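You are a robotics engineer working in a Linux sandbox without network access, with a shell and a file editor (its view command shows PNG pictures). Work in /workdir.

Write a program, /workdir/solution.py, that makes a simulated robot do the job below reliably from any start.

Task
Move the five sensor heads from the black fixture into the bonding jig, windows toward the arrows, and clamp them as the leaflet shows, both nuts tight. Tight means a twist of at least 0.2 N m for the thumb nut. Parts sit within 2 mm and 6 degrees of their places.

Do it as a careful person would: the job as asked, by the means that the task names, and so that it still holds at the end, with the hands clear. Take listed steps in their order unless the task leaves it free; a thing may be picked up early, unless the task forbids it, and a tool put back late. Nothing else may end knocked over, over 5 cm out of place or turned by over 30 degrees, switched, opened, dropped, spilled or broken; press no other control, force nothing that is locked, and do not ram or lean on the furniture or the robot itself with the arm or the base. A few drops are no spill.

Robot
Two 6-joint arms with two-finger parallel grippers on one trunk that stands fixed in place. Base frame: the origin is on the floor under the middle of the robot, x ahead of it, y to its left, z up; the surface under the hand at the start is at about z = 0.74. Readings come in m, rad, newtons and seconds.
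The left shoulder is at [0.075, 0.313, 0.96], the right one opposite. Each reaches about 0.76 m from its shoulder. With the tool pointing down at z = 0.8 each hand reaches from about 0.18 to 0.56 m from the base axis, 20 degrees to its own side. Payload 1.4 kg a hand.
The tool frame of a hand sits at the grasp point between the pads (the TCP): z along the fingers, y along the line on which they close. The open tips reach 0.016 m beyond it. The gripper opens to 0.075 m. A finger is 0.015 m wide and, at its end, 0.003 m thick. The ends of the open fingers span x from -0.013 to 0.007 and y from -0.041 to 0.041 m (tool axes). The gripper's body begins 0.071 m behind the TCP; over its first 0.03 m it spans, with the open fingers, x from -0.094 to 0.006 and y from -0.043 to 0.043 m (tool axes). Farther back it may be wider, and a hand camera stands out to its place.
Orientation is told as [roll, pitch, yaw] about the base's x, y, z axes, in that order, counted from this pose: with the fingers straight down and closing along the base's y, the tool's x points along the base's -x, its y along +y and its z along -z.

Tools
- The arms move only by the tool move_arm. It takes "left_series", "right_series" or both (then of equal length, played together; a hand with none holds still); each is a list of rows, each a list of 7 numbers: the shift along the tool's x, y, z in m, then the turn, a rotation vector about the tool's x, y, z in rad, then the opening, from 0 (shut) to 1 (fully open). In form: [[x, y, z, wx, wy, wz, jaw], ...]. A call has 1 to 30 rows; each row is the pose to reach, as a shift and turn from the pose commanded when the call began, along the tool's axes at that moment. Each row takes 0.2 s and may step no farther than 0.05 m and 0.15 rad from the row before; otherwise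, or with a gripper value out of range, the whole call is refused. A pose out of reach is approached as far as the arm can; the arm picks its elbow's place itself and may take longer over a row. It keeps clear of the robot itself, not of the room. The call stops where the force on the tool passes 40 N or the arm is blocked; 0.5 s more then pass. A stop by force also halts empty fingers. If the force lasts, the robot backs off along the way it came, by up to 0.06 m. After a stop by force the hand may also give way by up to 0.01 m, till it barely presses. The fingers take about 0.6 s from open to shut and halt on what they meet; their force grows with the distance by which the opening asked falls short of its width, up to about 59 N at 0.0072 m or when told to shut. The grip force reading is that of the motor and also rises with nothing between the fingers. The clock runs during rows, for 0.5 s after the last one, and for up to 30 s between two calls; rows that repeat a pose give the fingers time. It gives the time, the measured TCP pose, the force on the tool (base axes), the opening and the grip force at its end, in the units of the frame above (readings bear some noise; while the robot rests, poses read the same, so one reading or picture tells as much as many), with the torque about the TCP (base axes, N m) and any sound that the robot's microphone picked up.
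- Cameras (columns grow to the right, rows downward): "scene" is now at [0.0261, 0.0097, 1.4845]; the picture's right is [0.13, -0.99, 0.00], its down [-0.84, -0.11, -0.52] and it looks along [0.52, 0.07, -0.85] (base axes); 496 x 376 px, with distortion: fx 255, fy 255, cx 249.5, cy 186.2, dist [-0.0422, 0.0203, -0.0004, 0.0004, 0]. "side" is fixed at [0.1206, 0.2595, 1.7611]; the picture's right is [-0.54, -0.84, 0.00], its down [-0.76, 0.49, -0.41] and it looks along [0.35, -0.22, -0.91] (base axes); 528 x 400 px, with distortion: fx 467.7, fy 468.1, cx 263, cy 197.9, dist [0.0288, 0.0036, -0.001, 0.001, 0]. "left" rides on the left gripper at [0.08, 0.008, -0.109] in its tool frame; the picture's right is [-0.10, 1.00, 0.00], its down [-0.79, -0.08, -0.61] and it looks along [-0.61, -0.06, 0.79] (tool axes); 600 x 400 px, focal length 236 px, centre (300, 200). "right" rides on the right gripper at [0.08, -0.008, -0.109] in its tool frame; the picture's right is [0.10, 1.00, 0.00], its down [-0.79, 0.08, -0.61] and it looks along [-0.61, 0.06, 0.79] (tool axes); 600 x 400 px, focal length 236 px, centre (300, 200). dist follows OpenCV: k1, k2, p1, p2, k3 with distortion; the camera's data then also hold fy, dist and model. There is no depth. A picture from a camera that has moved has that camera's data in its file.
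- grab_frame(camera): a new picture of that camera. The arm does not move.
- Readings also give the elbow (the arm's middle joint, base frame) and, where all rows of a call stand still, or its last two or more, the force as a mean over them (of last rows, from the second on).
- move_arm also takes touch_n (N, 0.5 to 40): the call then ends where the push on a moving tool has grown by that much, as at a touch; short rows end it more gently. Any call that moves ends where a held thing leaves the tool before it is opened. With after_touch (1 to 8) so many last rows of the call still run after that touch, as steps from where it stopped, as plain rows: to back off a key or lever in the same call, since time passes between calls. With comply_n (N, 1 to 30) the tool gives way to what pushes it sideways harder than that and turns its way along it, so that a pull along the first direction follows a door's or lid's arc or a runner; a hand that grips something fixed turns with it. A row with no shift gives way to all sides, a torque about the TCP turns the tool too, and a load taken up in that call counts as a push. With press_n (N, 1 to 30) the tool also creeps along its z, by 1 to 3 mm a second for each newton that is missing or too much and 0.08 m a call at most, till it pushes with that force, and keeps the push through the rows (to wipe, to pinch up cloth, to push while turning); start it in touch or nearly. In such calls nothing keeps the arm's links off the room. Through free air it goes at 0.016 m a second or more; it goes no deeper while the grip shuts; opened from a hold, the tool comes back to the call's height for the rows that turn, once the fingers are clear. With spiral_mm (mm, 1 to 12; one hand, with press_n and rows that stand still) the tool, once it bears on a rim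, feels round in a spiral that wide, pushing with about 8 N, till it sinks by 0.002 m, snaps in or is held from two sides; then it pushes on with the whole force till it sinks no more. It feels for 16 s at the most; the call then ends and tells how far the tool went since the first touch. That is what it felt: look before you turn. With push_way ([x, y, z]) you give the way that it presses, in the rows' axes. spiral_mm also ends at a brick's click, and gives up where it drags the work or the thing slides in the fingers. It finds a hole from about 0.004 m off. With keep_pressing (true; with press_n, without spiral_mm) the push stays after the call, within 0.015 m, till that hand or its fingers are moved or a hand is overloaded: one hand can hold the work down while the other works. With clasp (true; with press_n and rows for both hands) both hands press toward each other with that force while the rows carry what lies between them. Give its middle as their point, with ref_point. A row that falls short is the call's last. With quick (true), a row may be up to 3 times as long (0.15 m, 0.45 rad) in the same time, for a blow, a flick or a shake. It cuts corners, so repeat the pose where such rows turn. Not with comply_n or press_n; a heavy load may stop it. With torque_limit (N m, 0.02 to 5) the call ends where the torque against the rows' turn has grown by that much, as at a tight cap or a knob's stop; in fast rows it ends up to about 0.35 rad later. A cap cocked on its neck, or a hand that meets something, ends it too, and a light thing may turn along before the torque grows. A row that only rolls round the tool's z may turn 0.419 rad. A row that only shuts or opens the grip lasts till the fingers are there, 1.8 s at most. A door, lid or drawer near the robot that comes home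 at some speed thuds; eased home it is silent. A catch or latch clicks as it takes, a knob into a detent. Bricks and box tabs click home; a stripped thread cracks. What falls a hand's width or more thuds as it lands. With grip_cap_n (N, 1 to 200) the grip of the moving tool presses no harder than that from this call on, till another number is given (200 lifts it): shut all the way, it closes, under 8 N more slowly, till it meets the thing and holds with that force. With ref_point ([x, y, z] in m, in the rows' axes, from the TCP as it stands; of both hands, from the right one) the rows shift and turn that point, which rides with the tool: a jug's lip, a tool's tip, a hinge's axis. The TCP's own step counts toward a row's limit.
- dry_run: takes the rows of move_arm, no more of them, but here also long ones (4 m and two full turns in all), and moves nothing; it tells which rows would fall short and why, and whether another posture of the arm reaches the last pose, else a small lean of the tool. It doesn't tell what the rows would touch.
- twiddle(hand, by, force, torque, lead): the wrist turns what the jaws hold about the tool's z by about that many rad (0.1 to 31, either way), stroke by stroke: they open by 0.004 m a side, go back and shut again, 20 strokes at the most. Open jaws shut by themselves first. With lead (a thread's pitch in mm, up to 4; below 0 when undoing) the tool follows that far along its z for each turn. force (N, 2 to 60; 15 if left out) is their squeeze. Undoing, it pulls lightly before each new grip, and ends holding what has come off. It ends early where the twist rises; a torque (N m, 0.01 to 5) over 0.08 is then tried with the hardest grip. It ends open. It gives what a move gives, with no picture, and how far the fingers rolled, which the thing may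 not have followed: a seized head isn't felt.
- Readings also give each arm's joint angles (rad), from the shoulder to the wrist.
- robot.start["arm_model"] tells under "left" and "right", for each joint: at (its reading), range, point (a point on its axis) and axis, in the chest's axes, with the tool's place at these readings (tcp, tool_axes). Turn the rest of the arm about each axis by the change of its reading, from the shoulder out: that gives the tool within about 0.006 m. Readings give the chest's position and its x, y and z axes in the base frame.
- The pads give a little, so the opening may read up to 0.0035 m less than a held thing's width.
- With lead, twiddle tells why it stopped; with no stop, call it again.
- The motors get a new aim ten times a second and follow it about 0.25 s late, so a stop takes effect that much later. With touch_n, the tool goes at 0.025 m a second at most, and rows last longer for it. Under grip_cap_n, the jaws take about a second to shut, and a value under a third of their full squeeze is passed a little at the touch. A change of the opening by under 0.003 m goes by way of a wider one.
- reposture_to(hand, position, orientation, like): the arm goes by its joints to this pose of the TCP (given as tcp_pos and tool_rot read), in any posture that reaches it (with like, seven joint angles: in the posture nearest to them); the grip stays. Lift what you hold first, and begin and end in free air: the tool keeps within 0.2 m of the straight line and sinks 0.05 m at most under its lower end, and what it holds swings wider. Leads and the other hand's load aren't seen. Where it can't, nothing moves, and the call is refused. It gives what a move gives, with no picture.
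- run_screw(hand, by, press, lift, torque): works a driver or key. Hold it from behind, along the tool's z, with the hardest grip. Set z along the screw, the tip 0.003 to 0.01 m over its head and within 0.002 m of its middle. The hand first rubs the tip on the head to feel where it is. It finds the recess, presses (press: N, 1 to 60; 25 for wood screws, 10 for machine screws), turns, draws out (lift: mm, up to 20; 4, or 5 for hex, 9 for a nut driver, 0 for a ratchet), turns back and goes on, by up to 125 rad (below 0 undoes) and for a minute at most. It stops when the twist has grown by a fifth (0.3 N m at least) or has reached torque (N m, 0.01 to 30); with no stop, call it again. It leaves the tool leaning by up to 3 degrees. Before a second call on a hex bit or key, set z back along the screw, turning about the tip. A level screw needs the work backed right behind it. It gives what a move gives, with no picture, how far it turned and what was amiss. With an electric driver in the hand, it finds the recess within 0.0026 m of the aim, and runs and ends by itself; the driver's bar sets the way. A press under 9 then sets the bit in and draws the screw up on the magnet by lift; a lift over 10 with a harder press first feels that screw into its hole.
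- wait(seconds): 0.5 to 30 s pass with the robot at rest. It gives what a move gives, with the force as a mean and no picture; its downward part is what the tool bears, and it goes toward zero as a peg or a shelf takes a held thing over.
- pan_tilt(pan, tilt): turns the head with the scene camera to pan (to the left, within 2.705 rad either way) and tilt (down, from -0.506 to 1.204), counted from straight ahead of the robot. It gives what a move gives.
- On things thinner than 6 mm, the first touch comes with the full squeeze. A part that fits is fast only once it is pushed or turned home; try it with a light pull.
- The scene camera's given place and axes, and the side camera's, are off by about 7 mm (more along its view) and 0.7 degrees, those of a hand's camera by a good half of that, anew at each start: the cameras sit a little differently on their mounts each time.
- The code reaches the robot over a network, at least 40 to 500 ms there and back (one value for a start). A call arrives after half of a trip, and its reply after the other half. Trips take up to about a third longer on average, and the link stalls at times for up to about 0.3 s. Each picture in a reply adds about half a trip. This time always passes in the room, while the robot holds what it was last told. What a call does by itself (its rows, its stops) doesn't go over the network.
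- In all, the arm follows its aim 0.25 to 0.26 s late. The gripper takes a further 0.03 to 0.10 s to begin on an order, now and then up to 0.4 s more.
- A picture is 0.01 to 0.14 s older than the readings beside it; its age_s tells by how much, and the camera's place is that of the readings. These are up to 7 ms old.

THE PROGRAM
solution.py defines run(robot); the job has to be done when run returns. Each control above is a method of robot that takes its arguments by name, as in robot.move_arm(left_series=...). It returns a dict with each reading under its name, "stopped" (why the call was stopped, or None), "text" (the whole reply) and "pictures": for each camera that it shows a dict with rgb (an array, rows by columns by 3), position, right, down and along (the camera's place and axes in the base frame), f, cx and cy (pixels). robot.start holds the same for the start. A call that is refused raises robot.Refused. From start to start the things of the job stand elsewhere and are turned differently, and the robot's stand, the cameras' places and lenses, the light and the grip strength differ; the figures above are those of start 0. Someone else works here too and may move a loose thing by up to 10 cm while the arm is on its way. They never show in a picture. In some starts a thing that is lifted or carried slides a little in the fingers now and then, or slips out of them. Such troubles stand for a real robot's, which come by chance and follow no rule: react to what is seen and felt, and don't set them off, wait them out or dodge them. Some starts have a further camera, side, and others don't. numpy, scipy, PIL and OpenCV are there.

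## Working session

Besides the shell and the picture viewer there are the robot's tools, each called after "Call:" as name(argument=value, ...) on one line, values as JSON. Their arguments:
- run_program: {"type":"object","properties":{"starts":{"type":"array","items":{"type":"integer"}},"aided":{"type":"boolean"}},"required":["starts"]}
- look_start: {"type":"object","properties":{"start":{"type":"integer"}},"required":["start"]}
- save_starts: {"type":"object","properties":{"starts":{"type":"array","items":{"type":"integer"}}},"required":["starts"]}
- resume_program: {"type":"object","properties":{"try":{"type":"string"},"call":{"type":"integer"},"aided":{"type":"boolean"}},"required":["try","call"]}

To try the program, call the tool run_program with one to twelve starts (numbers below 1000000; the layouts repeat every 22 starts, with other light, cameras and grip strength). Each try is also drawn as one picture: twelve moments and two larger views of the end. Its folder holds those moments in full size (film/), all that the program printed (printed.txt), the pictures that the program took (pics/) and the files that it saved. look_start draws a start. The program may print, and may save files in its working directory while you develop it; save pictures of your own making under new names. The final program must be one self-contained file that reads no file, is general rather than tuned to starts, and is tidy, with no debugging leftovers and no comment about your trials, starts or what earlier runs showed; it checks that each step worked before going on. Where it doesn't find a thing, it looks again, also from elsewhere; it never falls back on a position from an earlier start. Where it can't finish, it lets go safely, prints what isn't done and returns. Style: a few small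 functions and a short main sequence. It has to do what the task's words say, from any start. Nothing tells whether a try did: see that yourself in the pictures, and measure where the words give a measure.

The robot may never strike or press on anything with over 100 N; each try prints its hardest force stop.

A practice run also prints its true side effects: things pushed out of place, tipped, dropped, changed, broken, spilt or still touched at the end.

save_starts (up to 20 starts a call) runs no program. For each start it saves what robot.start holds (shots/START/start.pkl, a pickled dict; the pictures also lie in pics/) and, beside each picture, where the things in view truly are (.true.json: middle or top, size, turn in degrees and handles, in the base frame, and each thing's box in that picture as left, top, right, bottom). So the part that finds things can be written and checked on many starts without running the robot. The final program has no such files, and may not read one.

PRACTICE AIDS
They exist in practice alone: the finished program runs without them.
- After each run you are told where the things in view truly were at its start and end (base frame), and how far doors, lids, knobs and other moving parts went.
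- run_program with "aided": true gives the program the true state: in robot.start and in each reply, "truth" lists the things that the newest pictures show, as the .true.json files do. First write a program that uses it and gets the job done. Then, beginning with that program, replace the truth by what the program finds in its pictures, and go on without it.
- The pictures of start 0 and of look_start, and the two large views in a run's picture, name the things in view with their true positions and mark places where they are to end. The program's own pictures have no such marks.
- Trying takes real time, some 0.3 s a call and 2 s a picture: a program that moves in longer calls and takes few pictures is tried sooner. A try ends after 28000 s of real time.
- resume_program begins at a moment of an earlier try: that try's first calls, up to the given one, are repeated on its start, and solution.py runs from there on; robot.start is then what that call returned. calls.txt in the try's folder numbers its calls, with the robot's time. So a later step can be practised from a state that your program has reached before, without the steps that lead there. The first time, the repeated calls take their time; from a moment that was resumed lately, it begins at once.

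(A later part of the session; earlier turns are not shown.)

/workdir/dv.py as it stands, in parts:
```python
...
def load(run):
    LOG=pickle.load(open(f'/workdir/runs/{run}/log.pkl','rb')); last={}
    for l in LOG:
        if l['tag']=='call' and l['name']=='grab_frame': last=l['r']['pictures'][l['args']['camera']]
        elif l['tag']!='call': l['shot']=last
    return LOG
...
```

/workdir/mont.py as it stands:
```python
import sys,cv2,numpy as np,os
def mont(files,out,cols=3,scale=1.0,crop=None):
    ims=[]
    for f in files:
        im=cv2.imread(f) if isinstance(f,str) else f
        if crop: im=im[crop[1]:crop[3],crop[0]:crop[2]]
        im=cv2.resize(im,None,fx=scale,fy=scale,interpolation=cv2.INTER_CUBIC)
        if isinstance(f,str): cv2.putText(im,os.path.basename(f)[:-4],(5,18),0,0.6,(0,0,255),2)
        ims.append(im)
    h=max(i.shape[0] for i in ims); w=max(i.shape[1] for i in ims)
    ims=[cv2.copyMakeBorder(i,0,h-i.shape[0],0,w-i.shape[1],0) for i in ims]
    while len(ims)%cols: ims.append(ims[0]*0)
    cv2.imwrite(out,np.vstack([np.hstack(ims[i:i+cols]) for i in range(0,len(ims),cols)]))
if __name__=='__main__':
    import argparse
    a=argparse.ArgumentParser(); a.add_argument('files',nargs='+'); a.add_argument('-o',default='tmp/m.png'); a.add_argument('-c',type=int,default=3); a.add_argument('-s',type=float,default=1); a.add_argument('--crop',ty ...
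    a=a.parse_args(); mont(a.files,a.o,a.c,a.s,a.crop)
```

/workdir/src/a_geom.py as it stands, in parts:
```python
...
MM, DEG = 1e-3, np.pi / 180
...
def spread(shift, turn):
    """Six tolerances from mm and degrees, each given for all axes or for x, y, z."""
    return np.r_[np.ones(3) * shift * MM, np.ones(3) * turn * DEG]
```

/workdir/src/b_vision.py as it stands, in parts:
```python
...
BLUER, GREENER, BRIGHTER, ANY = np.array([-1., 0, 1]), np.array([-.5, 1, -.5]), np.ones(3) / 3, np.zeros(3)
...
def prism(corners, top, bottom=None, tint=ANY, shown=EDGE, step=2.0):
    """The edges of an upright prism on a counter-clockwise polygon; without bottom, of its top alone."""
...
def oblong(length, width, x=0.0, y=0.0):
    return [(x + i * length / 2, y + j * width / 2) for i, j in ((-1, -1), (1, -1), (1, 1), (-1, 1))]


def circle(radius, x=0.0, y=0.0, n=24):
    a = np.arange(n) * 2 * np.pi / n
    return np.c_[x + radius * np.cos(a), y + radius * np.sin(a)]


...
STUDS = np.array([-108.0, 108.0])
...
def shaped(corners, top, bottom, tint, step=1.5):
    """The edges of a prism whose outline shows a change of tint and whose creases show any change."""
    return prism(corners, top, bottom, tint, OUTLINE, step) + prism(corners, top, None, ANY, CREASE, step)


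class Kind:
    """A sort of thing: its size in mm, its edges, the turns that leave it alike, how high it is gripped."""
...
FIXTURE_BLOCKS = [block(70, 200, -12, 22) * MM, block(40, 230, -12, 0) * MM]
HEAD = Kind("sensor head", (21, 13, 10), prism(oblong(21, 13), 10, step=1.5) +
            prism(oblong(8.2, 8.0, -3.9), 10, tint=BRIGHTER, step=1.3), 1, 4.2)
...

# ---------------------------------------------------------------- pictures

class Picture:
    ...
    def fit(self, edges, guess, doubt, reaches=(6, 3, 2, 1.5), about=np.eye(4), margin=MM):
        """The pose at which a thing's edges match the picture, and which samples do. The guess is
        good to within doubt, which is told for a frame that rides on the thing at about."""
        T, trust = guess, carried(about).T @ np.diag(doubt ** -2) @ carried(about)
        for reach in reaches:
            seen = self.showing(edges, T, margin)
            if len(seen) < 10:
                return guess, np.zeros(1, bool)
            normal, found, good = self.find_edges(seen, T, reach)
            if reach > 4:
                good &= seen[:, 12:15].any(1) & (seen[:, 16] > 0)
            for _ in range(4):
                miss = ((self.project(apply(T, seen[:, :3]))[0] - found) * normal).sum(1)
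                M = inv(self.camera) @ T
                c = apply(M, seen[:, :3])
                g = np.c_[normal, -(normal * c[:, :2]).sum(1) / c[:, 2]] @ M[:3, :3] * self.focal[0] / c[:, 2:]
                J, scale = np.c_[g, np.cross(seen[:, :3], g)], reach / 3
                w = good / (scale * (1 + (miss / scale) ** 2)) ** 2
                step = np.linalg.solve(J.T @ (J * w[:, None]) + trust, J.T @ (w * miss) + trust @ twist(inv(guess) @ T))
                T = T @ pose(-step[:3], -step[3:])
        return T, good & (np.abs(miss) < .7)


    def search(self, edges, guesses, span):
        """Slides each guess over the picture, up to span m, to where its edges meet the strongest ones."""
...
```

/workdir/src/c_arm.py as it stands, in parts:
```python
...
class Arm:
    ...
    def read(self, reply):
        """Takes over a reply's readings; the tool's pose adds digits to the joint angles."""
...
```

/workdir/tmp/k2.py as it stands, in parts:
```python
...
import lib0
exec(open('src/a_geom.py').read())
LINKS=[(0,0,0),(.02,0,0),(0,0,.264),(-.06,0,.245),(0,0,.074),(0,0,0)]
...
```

View /workdir/start0/pics/000_scene.png

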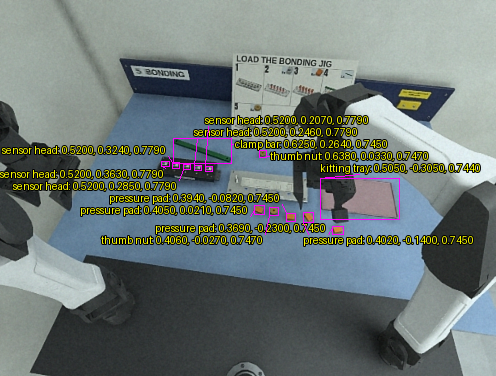

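```bash
cd /workdir && python3 tmp/r11.py 2>&1 | tail -15; cat tmp/lay.py; python3 tmp/lay.py; cat probes_p8.py
```

```text
22 [ 2.6 -6.2 -1.5  0.1 -0.2 -0.3] 0.87 0.16 | 23 [-4.5  0.8 -0.8  0.  -0.1 -0.1] 0.82 0.22 | 24 [ 0.9  8.4 -6.3 -0.1  0.1  1.1] 0.75 0.27 | 25 [ 1.5  5.9  5.4 -0.  -0.1  0.5] 0.78 0.24 | 26 [ 0.4  6.4 -2.5 -0.1 -0.   0.7] 0.77 0.22 | 27 [ 5.6 -0.7  9.2 -0.1 -0.2  0.5] 0.77 0.24 | 28 [ 0.2 -3.3  0.4  0.1  0.1 -1. ] 0.72 0.25 | 29 [10.5 -2.3 -2.8  0.1  0.1 -0.4] 0.72 0.25 | 30 [-6.7 -5.2 -2.7 -0.3  0.2  1.1] 0.75 0.19 | 31 [-1.2 -7.9  1.5 -0.   0.  -0. ] 0.71 0.31 | 32 [ 6.  -6.4 -2.7  0.   0.1 -0. ] 0.78 0.27 | 33 [ 4.8  6.2  4.7 -0.  -0.4  0.4] 0.71 0.34 | 34 [ 7.3  7.5 -3.5  0.  -0.1  0.4] 0.78 0.2 | 35 [ 0.4 -3.9 -3.3 -0.1 -0.1 -0. ] 0.73 0.27 | 36 [-2.7 -6.5  9.4 -0.  -0.2  1. ] 0.76 0.12 | 37 [  4.1 -18.9   4.3   0.   -0.2  -0.4] 0.69 0.16 | 38 [-5.5 -2.1  7.   0.   0.1  0.9] 0.75 0.22 | 39 [ 0.4  7.1  1.3  0.1  0.1 -1.1] 0.74 0.15 | 40 [ 8.2 -0.1  6.4 -0.1 -0.1  0.4] 0.76 0.24 | 41 [-2.8  3.3  8.3 -0.  -0.   0.2] 0.69 0.2 | 42 [ 6.7 -1.2 -2.8 -0.1  0.   0.5] 0.72 0.28 | 43 [-7.7 11.8 -5.3 -0.   0.1  0.5] 0.68 0.16 | 
sensor head min [ 0.2  -0.01 -0.31] med [ 0.24  0.01 -0.09] max [0.28 0.03 0.07] g/w [-0.02 -0.    0.04  0.09  0.11]
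pressure pad min [ 1.05  0.05 -0.28] med [ 1.45  0.15 -0.15] max [ 1.81  0.26 -0.01] g/w [0.05 0.06 0.1  0.14 0.17]
clamp bar min [-0.05  0.44 -0.93] med [ 0.02  0.5  -0.77] max [ 0.05  0.56 -0.52] g/w [-315.2   -23.2    18.56   74.87 1058.1 ]
thumb nut min [ 0.75  0.11 -0.76] med [ 1.25  0.27 -0.42] max [ 1.55  0.41 -0.23] g/w [0.13 0.16 0.22 0.25 0.27]
kitting tray min [ 0.41 -0.11  0.07] med [ 0.41 -0.1   0.08] max [ 0.43 -0.1   0.1 ] g/w [-0.27 -0.27 -0.25 -0.24 -0.24]
plate min [0.26 0.   0.04] med [0.3  0.01 0.08] max [0.32 0.03 0.13] g/w [0.01 0.02 0.05 0.1  0.11]
nest min [0.29 0.01 0.21] med [0.32 0.02 0.31] max [0.35 0.04 0.34] g/w [0.04 0.05 0.07 0.11 0.13]
fixture min [ 0.21 -0.   -1.24] med [ 0.29  0.03 -1.1 ] max [ 0.33  0.07 -0.99] g/w [-0.01  0.    0.09  0.21  0.25]
tablefar min [-0.1  -0.02 -0.16] med [-0.07  0.   -0.13] max [-0.04  0.01 -0.06] g/w [-0.18 -0.16 -0.01  0.25  0.26]
tablenear min [-0.06 -0.04 -0.15] med [-0.04 -0.01  0.03] max [0.08 0.01 0.05] g/w [-1.71 -0.41  0.24  0.86  1.92]
tablenear2 min [-0.1  -0.01 -0.14] med [-0.07 -0.   -0.06] max [-0.05  0.01  0.07] g/w [-0.16 -0.12  0.02  0.18  0.2 ]
import json,glob,pickle,numpy as np
L={}
for s in range(22):
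    things={}
    for f in glob.glob(f'shots/{s}/pics/*.true.json'):
        d=json.load(open(f))
        for t in (d if isinstance(d,list) else d.get('things',d)):
            things[(t['name'],tuple(t.get('centre',t.get('middle',[0,0,0]))))]=t
    L[s]=list(things.values())
    H=[t for t in L[s] if t['name']=='sensor head']
    f=lambda n:' '.join('(%d,%d,%d|%d)'%(*[round(1000*x) for x in t['centre']],t.get('yaw',t.get('yaw_deg',0))) for t in L[s] if t['name']==n)
    print(s,'H',len(H),min((t['centre'] for t in H),key=lambda c:c[1]) if H else None,max((t['centre'][1] for t in H),default=0),'P',f('pressure pad'),'N',f('thumb nut'),'B',f('clamp bar'),'T',f('kitting tray'),'L',f('leaflet'))
pickle.dump(L,open('tmp/layouts.pkl','wb'))
0 H 5 [0.52, 0.207, 0.779] 0.363 P (369,-230,745|-71) (394,-82,745|91) (405,21,745|-106) (658,-190,745|4) (402,-140,745|-145) N (638,33,747|29) (406,-27,747|-137) B (625,264,745|75) T (505,-305,744|-90) L 
1 H 5 [0.57, 0.207, 0.779] 0.363 P (440,2,745|-19) (704,-29,745|-81) (461,-247,745|63) (545,-223,749|83) (560,-366,749|-46) N (661,-126,747|128) (384,-114,747|-159) B (648,38,745|-85) T (575,-321,744|-92) L 
2 H 5 [0.52, 0.307, 0.779] 0.463 P (265,-96,745|159) (620,82,745|-101) (583,-45,745|147) (635,-6,745|130) (312,-1,745|-102) N (673,-181,747|-60) (340,86,747|134) B (363,324,745|-92) T (505,-205,744|-90) L 
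3 H 5 [0.529, 0.174, 0.757] 0.363 P (376,-1,745|119) (686,-162,745|-143) (319,-207,745|70) (644,-191,745|-83) (348,-116,745|149) N (452,-261,751|59) (526,-461,747|-22) B (593,-35,745|-83) T (505,-305,744|-90) L (734,104,873|-91)
4 H 5 [0.52, 0.357, 0.779] 0.513 P (694,-198,745|-131) (403,237,745|153) (485,-132,749|-157) (462,-97,749|-75) (423,-60,749|-151) N (411,-13,751|110) (355,-40,751|137) B (579,62,745|-91) T (387,-73,744|-57) L 
5 H 5 [0.52, 0.257, 0.779] 0.413 P (590,-431,745|108) (404,148,745|165) (276,-274,745|-132) (385,-34,745|-1) (357,-348,745|132) N (636,-109,747|93) (564,-213,751|-51) B (623,184,745|-64) T (505,-255,744|-90) L 
6 H 5 [0.52, 0.257, 0.779] 0.413 P (396,-339,745|-30) (610,-173,749|152) (470,-326,749|-136) (391,21,745|-77) (397,-460,745|-18) N (621,-35,747|123) (298,-77,747|-16) B (675,332,745|29) T (523,-250,744|-112) L 
7 H 5 [0.52, 0.157, 0.779] 0.313 P (434,-109,745|44) (617,-183,745|-133) (382,-75,745|116) (289,-415,745|41) (599,-258,745|25) N (645,-127,747|-20) (459,-303,751|-61) B (336,-134,745|-89) T (505,-355,744|-90) L 
8 H 5 [0.57, 0.207, 0.779] 0.363 P (454,44,745|177) (450,-73,745|167) (707,-119,745|0) (374,-405,745|7) (388,-151,745|178) N (506,-301,751|40) (711,-218,747|-130) B (632,133,745|-93) T (554,-278,744|-93) L 
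9 H 5 [0.52, 0.257, 0.779] 0.413 P (597,31,745|116) (317,-273,745|116) (619,-59,745|92) (496,-206,749|-166) (575,-356,749|-158) N (527,-425,749|71) (512,-254,751|34) B (382,132,745|85) T (517,-293,744|-84) L 
10 H 5 [0.52, 0.157, 0.779] 0.313 P (388,-442,745|-102) (457,-304,749|-56) (531,-216,745|85) (262,-160,745|116) (640,-211,745|33) N (397,-140,747|179) (382,14,747|-57) B (581,-63,745|-97) T (506,-374,744|-91) L (720,36,873|-90)
11 H 5 [0.52, 0.257, 0.779] 0.413 P (385,46,745|173) (585,-31,745|-141) (404,-396,745|17) (315,-65,745|102) (659,-171,745|-106) N (537,-352,751|158) (526,-409,747|161) B (641,-12,745|-84) T (505,-255,744|-90) L 
12 H 5 [0.52, 0.257, 0.779] 0.413 P (361,28,745|15) (582,-62,745|-137) (575,-346,749|-150) (673,-153,745|-138) (365,-83,745|21) N (304,-155,747|136) (463,-437,747|-81) B (631,18,745|-87) T (526,-263,744|-90) L 
13 H 5 [0.52, 0.307, 0.779] 0.463 P (356,81,745|-117) (638,-152,745|-143) (608,-14,745|9) (339,2,745|39) (628,-75,745|124) N (622,66,747|80) (353,-165,747|141) B (617,212,745|69) T (505,-205,744|-90) L 
14 H 5 [0.52, 0.257, 0.779] 0.413 P (527,-187,749|-62) (506,-352,749|-15) (368,-22,745|137) (602,-439,745|164) (350,-320,745|9) N (369,100,747|119) (610,-77,747|-38) B (641,107,745|-80) T (505,-255,744|-90) L 
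15 H 5 [0.57, 0.257, 0.779] 0.413 P (440,-444,745|139) (549,-364,749|7) (416,-260,745|54) (402,-117,745|119) (413,-10,745|-166) N (658,14,747|16) (707,-264,747|114) B (428,233,745|55) T (555,-255,744|-90) L 
16 H 5 [0.52, 0.207, 0.779] 0.363 P (429,-362,745|-23) (588,-156,745|-95) (455,-305,745|12) (664,-13,745|111) (400,-141,745|-90) N (357,-79,747|24) (574,-257,751|125) B (302,88,745|76) T (541,-353,744|-90) L 
17 H 5 [0.52, 0.257, 0.779] 0.413 P (372,107,745|-169) (661,-153,745|16) (343,-99,745|165) (319,-286,745|56) (397,-52,745|-158) N (462,-280,751|-90) (634,-84,747|-48) B (610,142,745|-97) T (505,-255,744|-90) L 
18 H 5 [0.52, 0.207, 0.779] 0.363 P (365,41,745|176) (317,-356,745|-83) (381,-93,745|-91) (543,-326,749|49) (362,-308,745|152) N (654,-194,747|-31) (394,-38,747|74) B (633,95,745|77) T (525,-325,744|-88) L 
19 H 5 [0.52, 0.207, 0.779] 0.363 P (652,-391,745|-35) (396,-319,745|177) (411,49,745|45) (354,-23,745|-36) (490,-337,749|-122) N (313,-221,747|-15) (292,-282,747|-18) B (639,-109,745|87) T (505,-305,744|-90) L 
20 H 5 [0.52, 0.257, 0.779] 0.413 P (415,-31,745|-151) (586,-106,745|-14) (318,-89,745|-93) (633,-151,745|166) (538,-203,749|64) N (524,-337,751|24) (299,-329,747|78) B (610,117,745|-81) T (505,-255,744|-90) L 
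21 H 5 [0.52, 0.257, 0.779] 0.413 P (390,41,745|-79) (350,-308,745|-68) (504,-251,749|-156) (407,-377,745|51) (350,-370,745|-83) N (721,-189,747|-104) (298,-22,747|-160) B (607,102,745|-94) T (532,-281,744|-90) L 
def run(robot):
    H=np.array([t['centre'] for t in robot.start['truth'] if t['name']=='sensor head'])
    jig=flat(np.median(H[:,0])-.02,H[:,1].max()-.363,.752)
    arms=[Arm(robot,s) for s in('left','right')]
    for a in arms: a.repost(a.parking()); a.root=inv(jig)@a.base
    robot.pan_tilt(pan=0,tilt=1.0); robot.grab_frame(camera='scene'); truth=robot.truth; note('scene',jig=jig,truth=truth)
    for a in arms[::-1]:
        calibrate(a); note('cal',side=a.side,views=len(a.views),mount=a.mount,errors=a.errors.copy())
        mine=[t for t in truth if t['name'] in('sensor head','pressure pad','thumb nut','clamp bar') and (t['centre'][1]>0)==(a.sign>0)]
        heads=[t for t in mine if t['name']=='sensor head']; heads.sort(key=lambda t:t['centre'][1])
        for t in sorted([t for t in mine if t not in heads[1:4]],key=lambda t:t['centre'][1]):
            P=inv(jig)@flat(*t['centre'][:2],t['centre'][2]-t['size'][2]/2,t['yaw']*DEG)
            a.travel(viewpoint(a,P[:3,3],0,.1,.19,.2),height=.09); p=look(a); note('view',what=t['name'],side=a.side,cam=p.camera,tool=a.tool,gap=a.gap,P=P,fixed=not np.allclose(a.fix,np.eye(4)))
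        a.travel(inv(jig)@a.parking(),height=.1)
    print([l['views'] for l in LOG if l['tag']=='cal'])
```

View /workdir/tmp/a.png

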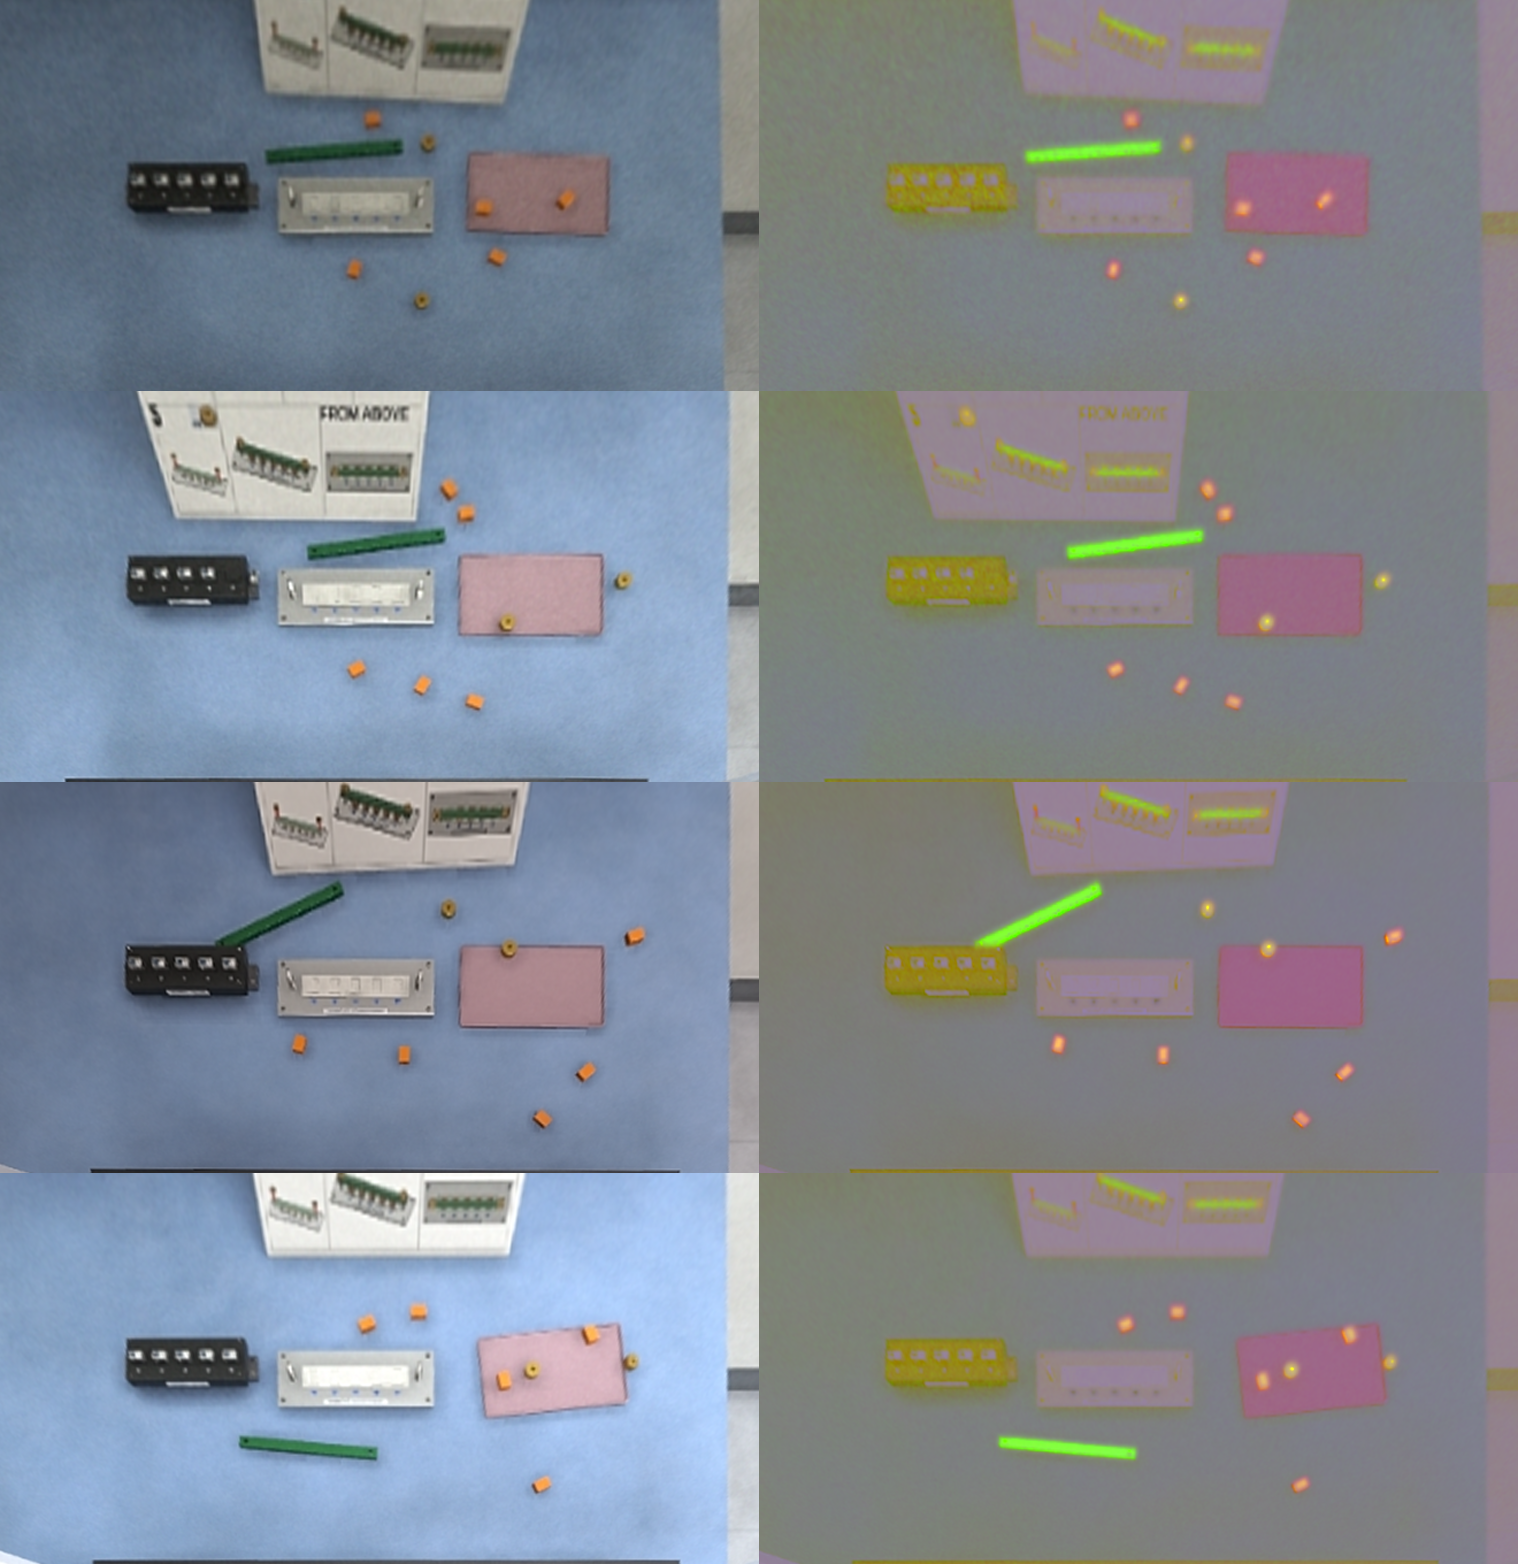

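```bash
cd /workdir && ls runs | tail -40 | tr '\n' ' '; cat > tmp/s1.py <<'E'
exec(open('dv.py').read())
import glob
for r in sorted(glob.glob('runs/012*'))+sorted(glob.glob('runs/011*')):
    try:
        L=load(r[5:]); print(r,[(l['tag'],l.get('what'),l.get('side')) for l in L if l['tag'] in('under',)])
    except Exception as e: print(r,e)
E
python3 tmp/s1.py; ls runs/014_start33 runs/014_start33/film
```

```text
003_start3 004_start0 005_start0 006_start0 007_start0 007_start12 008_start0 008_start12 009_start0 009_start12 010_start0 010_start12 011_start0 011_start12 012_start0 013_start22 013_start23 013_start24 013_start25 013_start26 013_start27 013_start28 013_start29 013_start30 013_start31 013_start32 014_start33 014_start34 014_start35 014_start36 014_start37 014_start38 014_start39 014_start40 014_start41 014_start42 014_start43 runs/012_start0 [('under', 'pad', 'left'), ('under', 'pad', 'left'), ('under', 'nut', 'left'), ('under', 'nut', 'left')]
runs/011_start0 []
runs/011_start12 []
runs/014_start33:
calls.txt
film
film.png
log.pkl
pics
printed.txt
solution.py

runs/014_start33/film:
00_0s.png
01_6s.png
02_11s.png
03_26s.png
04_37s.png
05_50s.png
06_57s.png
07_71s.png
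08_78s.png
09_95s.png
10_102s.png
11_114s.png
```

```bash
cd /workdir && cat > tmp/s1.py <<'E'
exec(open('dv.py').read())
L=load('012_start0'); ims=[]
for l in L:
    if l['tag']=='under': ims.append(cv2.resize((255*(l['shot']['rgb'][...,::-1]/255)**.6).astype(np.uint8),None,fx=1.3,fy=1.3))
mont(ims,'tmp/a.png',2)
E
python3 tmp/s1.py
```

```text
(no output)
```

View /workdir/tmp/a.png

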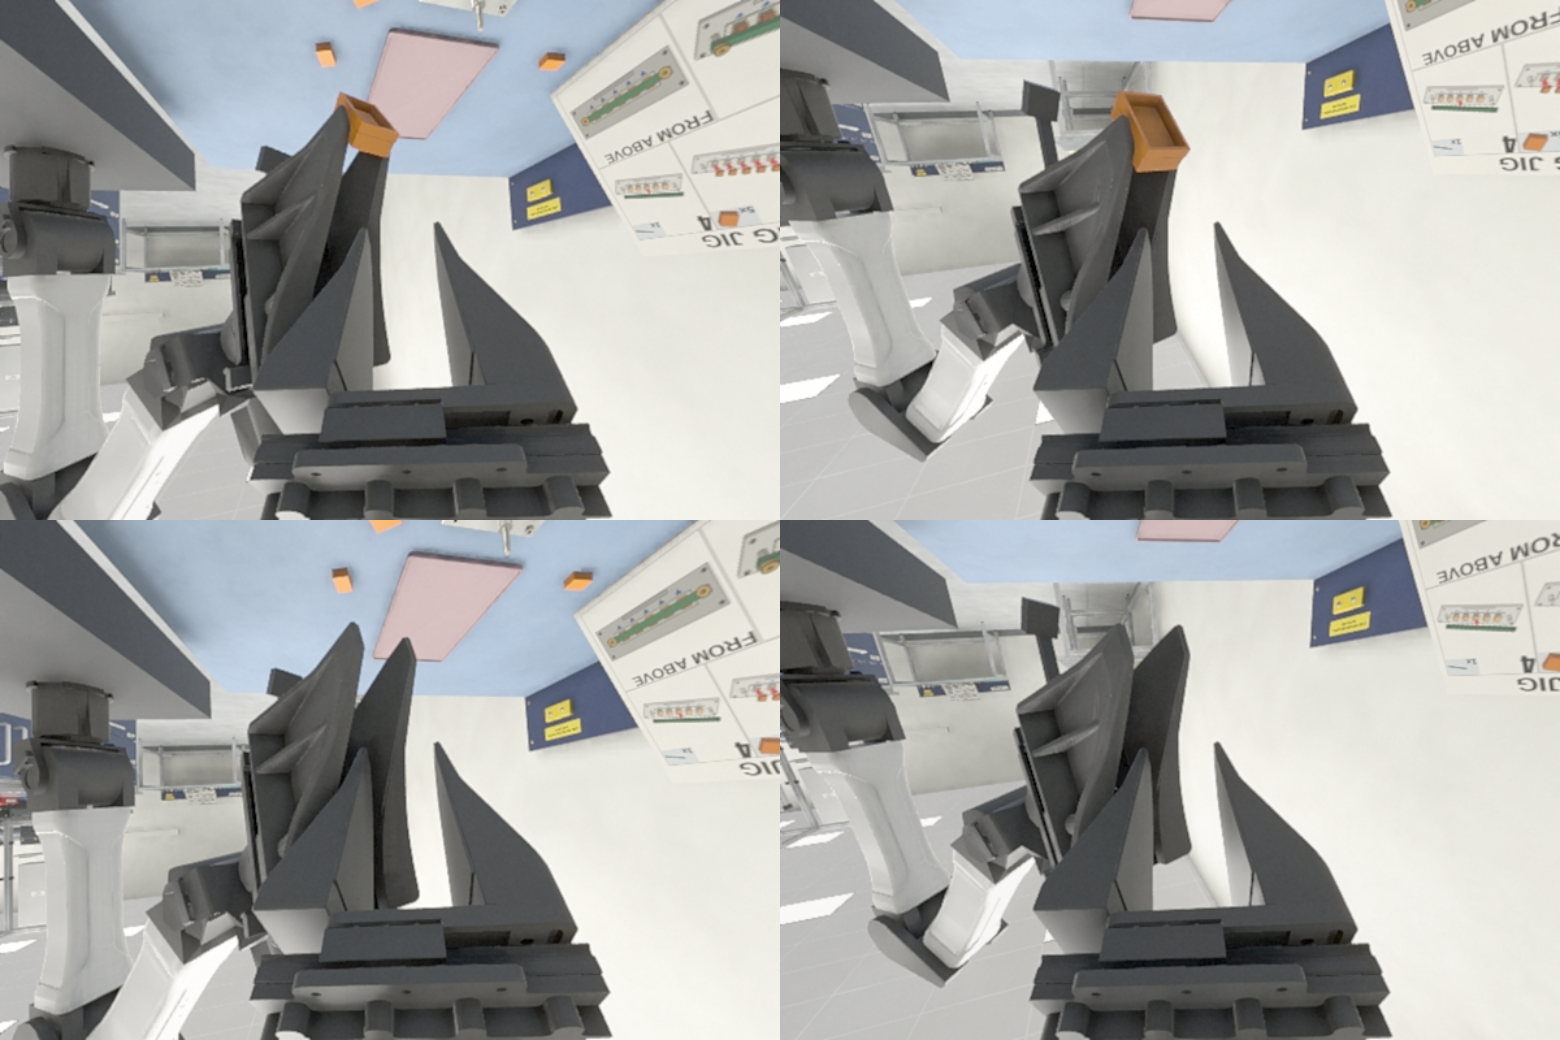

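View /workdir/runs/014_start33/film.png

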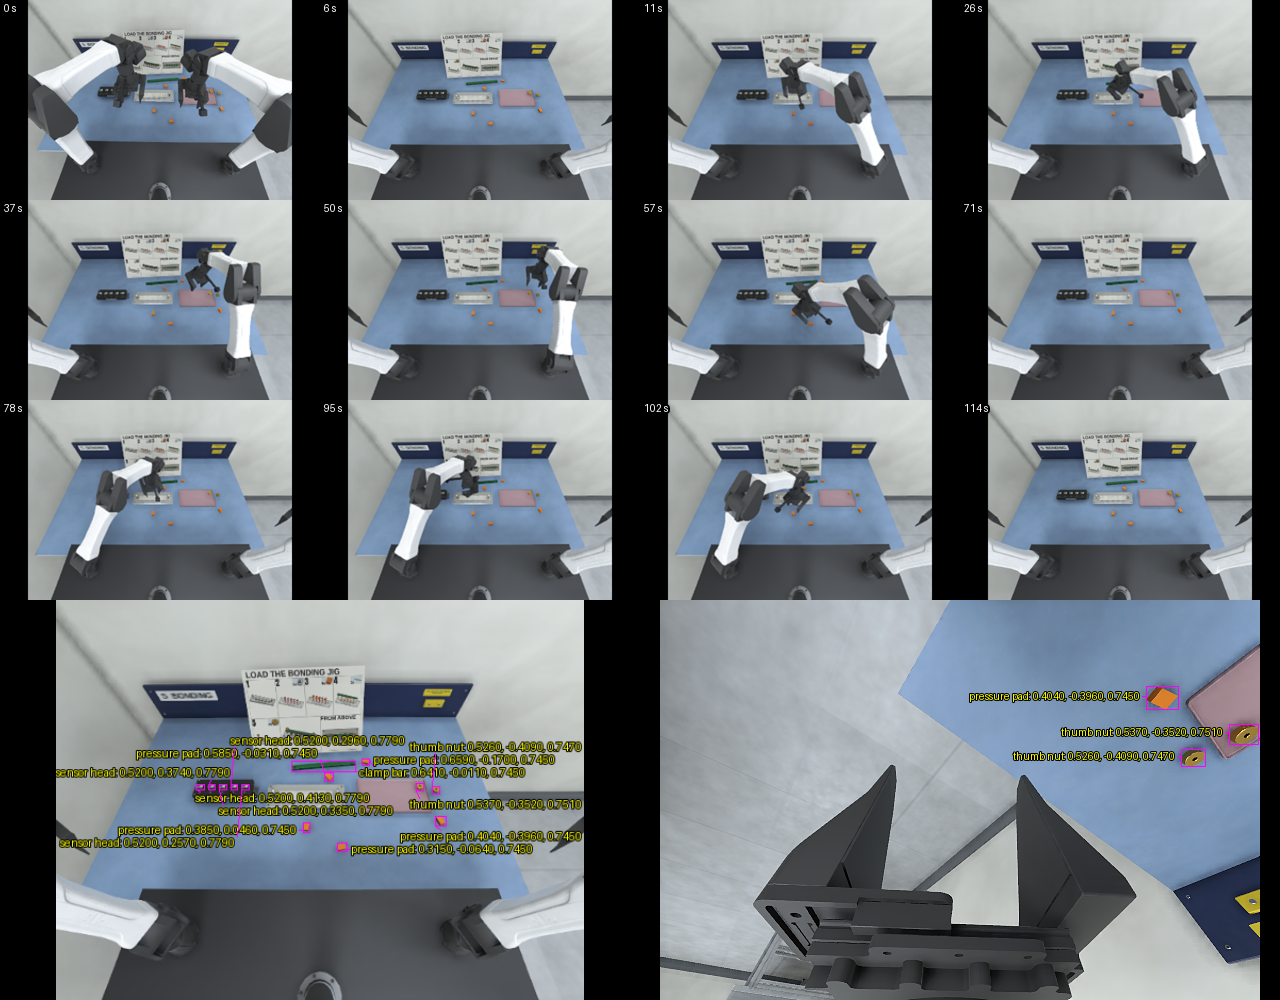

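```bash
cd /workdir && python3 - <<'E'
import re
s=open('src/b_vision.py').read()
a=s.index('HEAD = Kind('); b=s.index('# ---------------------------------------------------------------- pictures')
s=s[:a]+'''HEAD = Kind("sensor head", (21, 13, 10), prism(oblong(21.1, 13.05), 10, step=1.5) +
            prism(oblong(8.5, 7.9, -3.97), 10.4, tint=BRIGHTER, step=1.3), 1, 4.2)
PAD = Kind("pressure pad", (26, 18, 11), shaped(oblong(25.94, 17.98), 10.8, .2, BLUER), 2)
BAR = Kind("clamp bar", (240, 18, 11), shaped(oblong(240.1, 18), 10.73, .45, -GREENER, 3) +
           [row for x in STUDS for row in prism(circle(3.45, x, 0, 16), 10.73, tint=BRIGHTER)], 2)
NUT = Kind("thumb nut", (24.6, 24.6, 14), shaped(circle(12.32, n=40), 13.8, 4.2, BLUER) +
           prism(circle(3.2, n=12), 13.8, tint=BRIGHTER), 24, 4)


'''+s[b:]
s=s.replace("return T, good & (np.abs(miss) < .7)\n\n\n","return T, good & (np.abs(miss) < .7)\n\n")
open('src/b_vision.py','w').write(s)
s=open('src/a_geom.py').read()
s=s.replace("turn * DEG]\n\ndef block","turn * DEG]\n\n\ndef block")
open('src/a_geom.py','w').write(s)
E
python3 tmp/r13.py; python3 - <<'E'
import pickle
D=pickle.load(open('/workdir/tmp/D.pkl','rb'))
for t in D[25]['truth']: print({k:v for k,v in t.items() if k!='box'})
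print([ [t['size'] for t in d['truth'] if t['name']=='kitting tray'] for d in D.values()][:6])
E
```

```text
22 pressure pad [-0.4 -4.9  0.   0.5  0.4  0.4] 1.0 False
23 pressure pad [-3.4 -3.3 -0.  -0.1  0.1  0. ] 0.96 False
27 pressure pad [-2.5 -3.9 -0.2  0.   0.1 -0.3] 0.96 False
27 pressure pad [-2.7 -2.9 -0.1  0.3  0.1  0.1] 0.96 False
28 pressure pad [-5.3 -6.5 -0.   0.1  0.4  0.2] 0.99 False
28 pressure pad [-3.5 -4.3 -0.1 -0.1 -0.3  0.1] 0.93 False
28 pressure pad [-3.7 -3.8 -0.2 -0.2  0.2 -0. ] 0.94 False
28 pressure pad [-0.6 -6.2 -0.1  0.   0.  -0.4] 0.97 True
28 pressure pad [16.7 -4.4 -0.   0.   0.  19. ] 0.0 True
29 pressure pad [ 1.  -4.   0.1 -0.1 -0.3  0.9] 0.95 False
30 pressure pad [-7.9 -1.4 -0.1  0.1  0.  -0.5] 0.78 False
30 thumb nut [-5.2 -1.   0.  -0.1 -0.3  2.4] 0.94 False
30 thumb nut [-3.3 -3.9  0.   0.1 -0.1 -6.9] 0.87 False
31 thumb nut [-1.6 -5.6 -0.   0.  -0.   2.3] 0.54 False
31 pressure pad [-1.4 -3.9 -0.2 -0.3 -0.   0. ] 0.89 False
32 pressure pad [ 1.8 -3.1 -0.  -0.1  0.   0.4] 1.0 False
33 thumb nut [-3.2 -4.5  0.  -0.1 -0.2  4.5] 0.96 False
33 pressure pad [-1.9 -5.2 -0.2 -0.1  0.3 -0.2] 0.88 False
33 thumb nut [-2.4 -3.9  0.  -0.1 -0.1  7.4] 0.96 False
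33 pressure pad [-0.9 -4.4 -0.1 -0.   0.2  0.2] 0.97 False
34 thumb nut [-2.1 -3.2  0.  -0.2 -0.2  4.2] 0.98 False
34 sensor head [-8.9  2.7 -0.1 -0.1  0.2  0.2] 0.97 False
34 sensor head [ 1.6  3.7  0.1  0.1 -0.   0.1] 1.0 False
36 pressure pad [-2.8 -3.1  0.1 -0.2  0.4 -0.1] 0.97 False
36 pressure pad [-3.8 -2.6  0.  -0.2 -0.4  0.6] 0.99 False
36 pressure pad [-3.8 -1.2 -0.  -0.3 -0.1 -0.2] 1.0 False
38 pressure pad [ 1.3 -3.5  0.  -0.3  0.1 -0.2] 0.9 True
39 pressure pad [ 20.3  13.2   0.    0.    0.  -41.2] 0.0 False
39 thumb nut [ 0.5 -3.7  0.  -0.  -0.3 -3.9] 0.94 True
40 pressure pad [-0.  -6.1 -0.  -0.6  0.1 -0.2] 0.98 False
40 thumb nut [-2.6 -2.5 -0.   0.  -0.1 -3.7] 0.72 False
41 pressure pad [ 5.3 -6.3  0.2 -0.3  0.1 -0.2] 0.99 False
41 pressure pad [-0.6 -3.9 -0.  -0.1 -0.   0.6] 0.94 False
41 sensor head [-0.9  3.9  0.  -0.1  0.1  0.7] 0.97 False
42 thumb nut [ 0.5 -3.9  0.  -0.2  0.3 -3.8] 0.95 False
42 clamp bar [ 5.8  0.5  0.2  0.2 -0.8  0.1] 0.98 False
43 pressure pad [-0.9 -4.6 -0.1 -0.  -0.1  0.6] 0.96 False
43 pressure pad [-0.6 -4.6 -0.  -0.1  0.3 -0.3] 0.9 False
43 pressure pad [ 0.  -3.5 -0.1 -0.   0.2  0.6] 0.89 False
43 thumb nut [-2.2 -3.1 -0.   0.  -0.1 -2.5] 0.87 False
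43 clamp bar [ 4.8  0.2 -0.1  0.1 -1.  -0.9] 0.97 False
pressure pad 0 39 mean [-0.45 -2.62 -0.95  0.92  0.33 -0.73  0.    0.46] sd [4.06 3.05 6.54 0.16 0.24 1.1 ] minshare 0.0 margin 0.0
pressure pad 1 66 mean [ 0.43 -0.43  0.17  0.94  0.36 -0.41  1.    0.46] sd [2.06 1.19 2.41 0.13 0.33 0.83] minshare 0.0 margin 0.0
thumb nut 0 17 mean [-1.58 -2.75  0.76  0.89  0.    0.43  0.    0.59] sd [1.48 1.49 4.78 0.11 0.   1.39] minshare 0.54 margin 0.54
thumb nut 1 25 mean [-0.32 -0.7   0.25  0.92  0.    0.93  1.    0.61] sd [0.57 0.96 4.21 0.06 0.   1.6 ] minshare 0.76 margin 0.76
sensor head 0 22 mean [-0.6   1.47 -0.13  0.99  0.75  0.81  0.    0.59] sd [2.01 1.08 0.42 0.01 0.18 1.69] minshare 0.97 margin 0.06
sensor head 1 20 mean [-0.13  0.32 -0.12  1.    0.8   0.71  1.    0.59] sd [0.12 0.17 0.2  0.01 0.09 1.17] minshare 0.99 margin 0.06
clamp bar 0 4 mean [ 2.84  1.1  -0.3   0.97  0.   -0.5   0.    0.49] sd [2.52 0.79 0.42 0.01 0.   0.62] minshare 0.95 margin 0.95
clamp bar 1 17 mean [ 0.29 -0.25 -0.12  0.97  0.   -0.89  1.    0.47] sd [0.52 0.46 0.33 0.02 0.   1.22] minshare 0.89 margin 0.89
{'name': 'sensor head', 'centre': [0.52, 0.363, 0.779], 'size': [0.021, 0.013, 0.01], 'yaw': -90.0, 'tilt': 0, 'foot_top_z': [0.774, 0.784]}
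{'name': 'pressure pad', 'centre': [0.376, -0.002, 0.745], 'size': [0.026, 0.018, 0.011], 'yaw': 119.0, 'tilt': 0, 'foot_top_z': [0.74, 0.751]}
{'name': 'sensor head', 'centre': [0.52, 0.324, 0.779], 'size': [0.021, 0.013, 0.01], 'yaw': -90.0, 'tilt': 0, 'foot_top_z': [0.774, 0.784]}
{'name': 'pressure pad', 'centre': [0.686, -0.162, 0.745], 'size': [0.026, 0.018, 0.011], 'yaw': -143.0, 'tilt': 0, 'foot_top_z': [0.74, 0.751]}
{'name': 'sensor head', 'centre': [0.52, 0.285, 0.779], 'size': [0.021, 0.013, 0.01], 'yaw': -90.0, 'tilt': 0, 'foot_top_z': [0.774, 0.784]}
{'name': 'pressure pad', 'centre': [0.319, -0.207, 0.745], 'size': [0.026, 0.018, 0.011], 'yaw': 70.0, 'tilt': 0, 'foot_top_z': [0.74, 0.751]}
{'name': 'sensor head', 'centre': [0.52, 0.246, 0.779], 'size': [0.021, 0.013, 0.01], 'yaw': -90.0, 'tilt': 0, 'foot_top_z': [0.774, 0.784]}
{'name': 'pressure pad', 'centre': [0.644, -0.191, 0.745], 'size': [0.026, 0.018, 0.011], 'yaw': -83.0, 'tilt': 0, 'foot_top_z': [0.74, 0.751]}
{'name': 'sensor head', 'centre': [0.529, 0.174, 0.757], 'size': [0.021, 0.013, 0.01], 'yaw': -177.0, 'tilt': 0, 'foot_top_z': [0.752, 0.762]}
{'name': 'pressure pad', 'centre': [0.348, -0.116, 0.745], 'size': [0.026, 0.018, 0.011], 'yaw': 149.0, 'tilt': 0, 'foot_top_z': [0.74, 0.751]}
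{'name': 'clamp bar', 'centre': [0.593, -0.035, 0.745], 'size': [0.24, 0.018, 0.011], 'yaw': -83.0, 'tilt': 0, 'foot_top_z': [0.74, 0.751]}
{'name': 'thumb nut', 'centre': [0.452, -0.261, 0.751], 'size': [0.025, 0.025, 0.014], 'yaw': 59.0, 'tilt': 0, 'foot_top_z': [0.744, 0.758]}
{'name': 'thumb nut', 'centre': [0.526, -0.462, 0.747], 'size': [0.025, 0.025, 0.014], 'yaw': -22.0, 'tilt': 0, 'foot_top_z': [0.74, 0.754]}
[[[0.25, 0.14, 0.008]], [], [], [], [], []]
```

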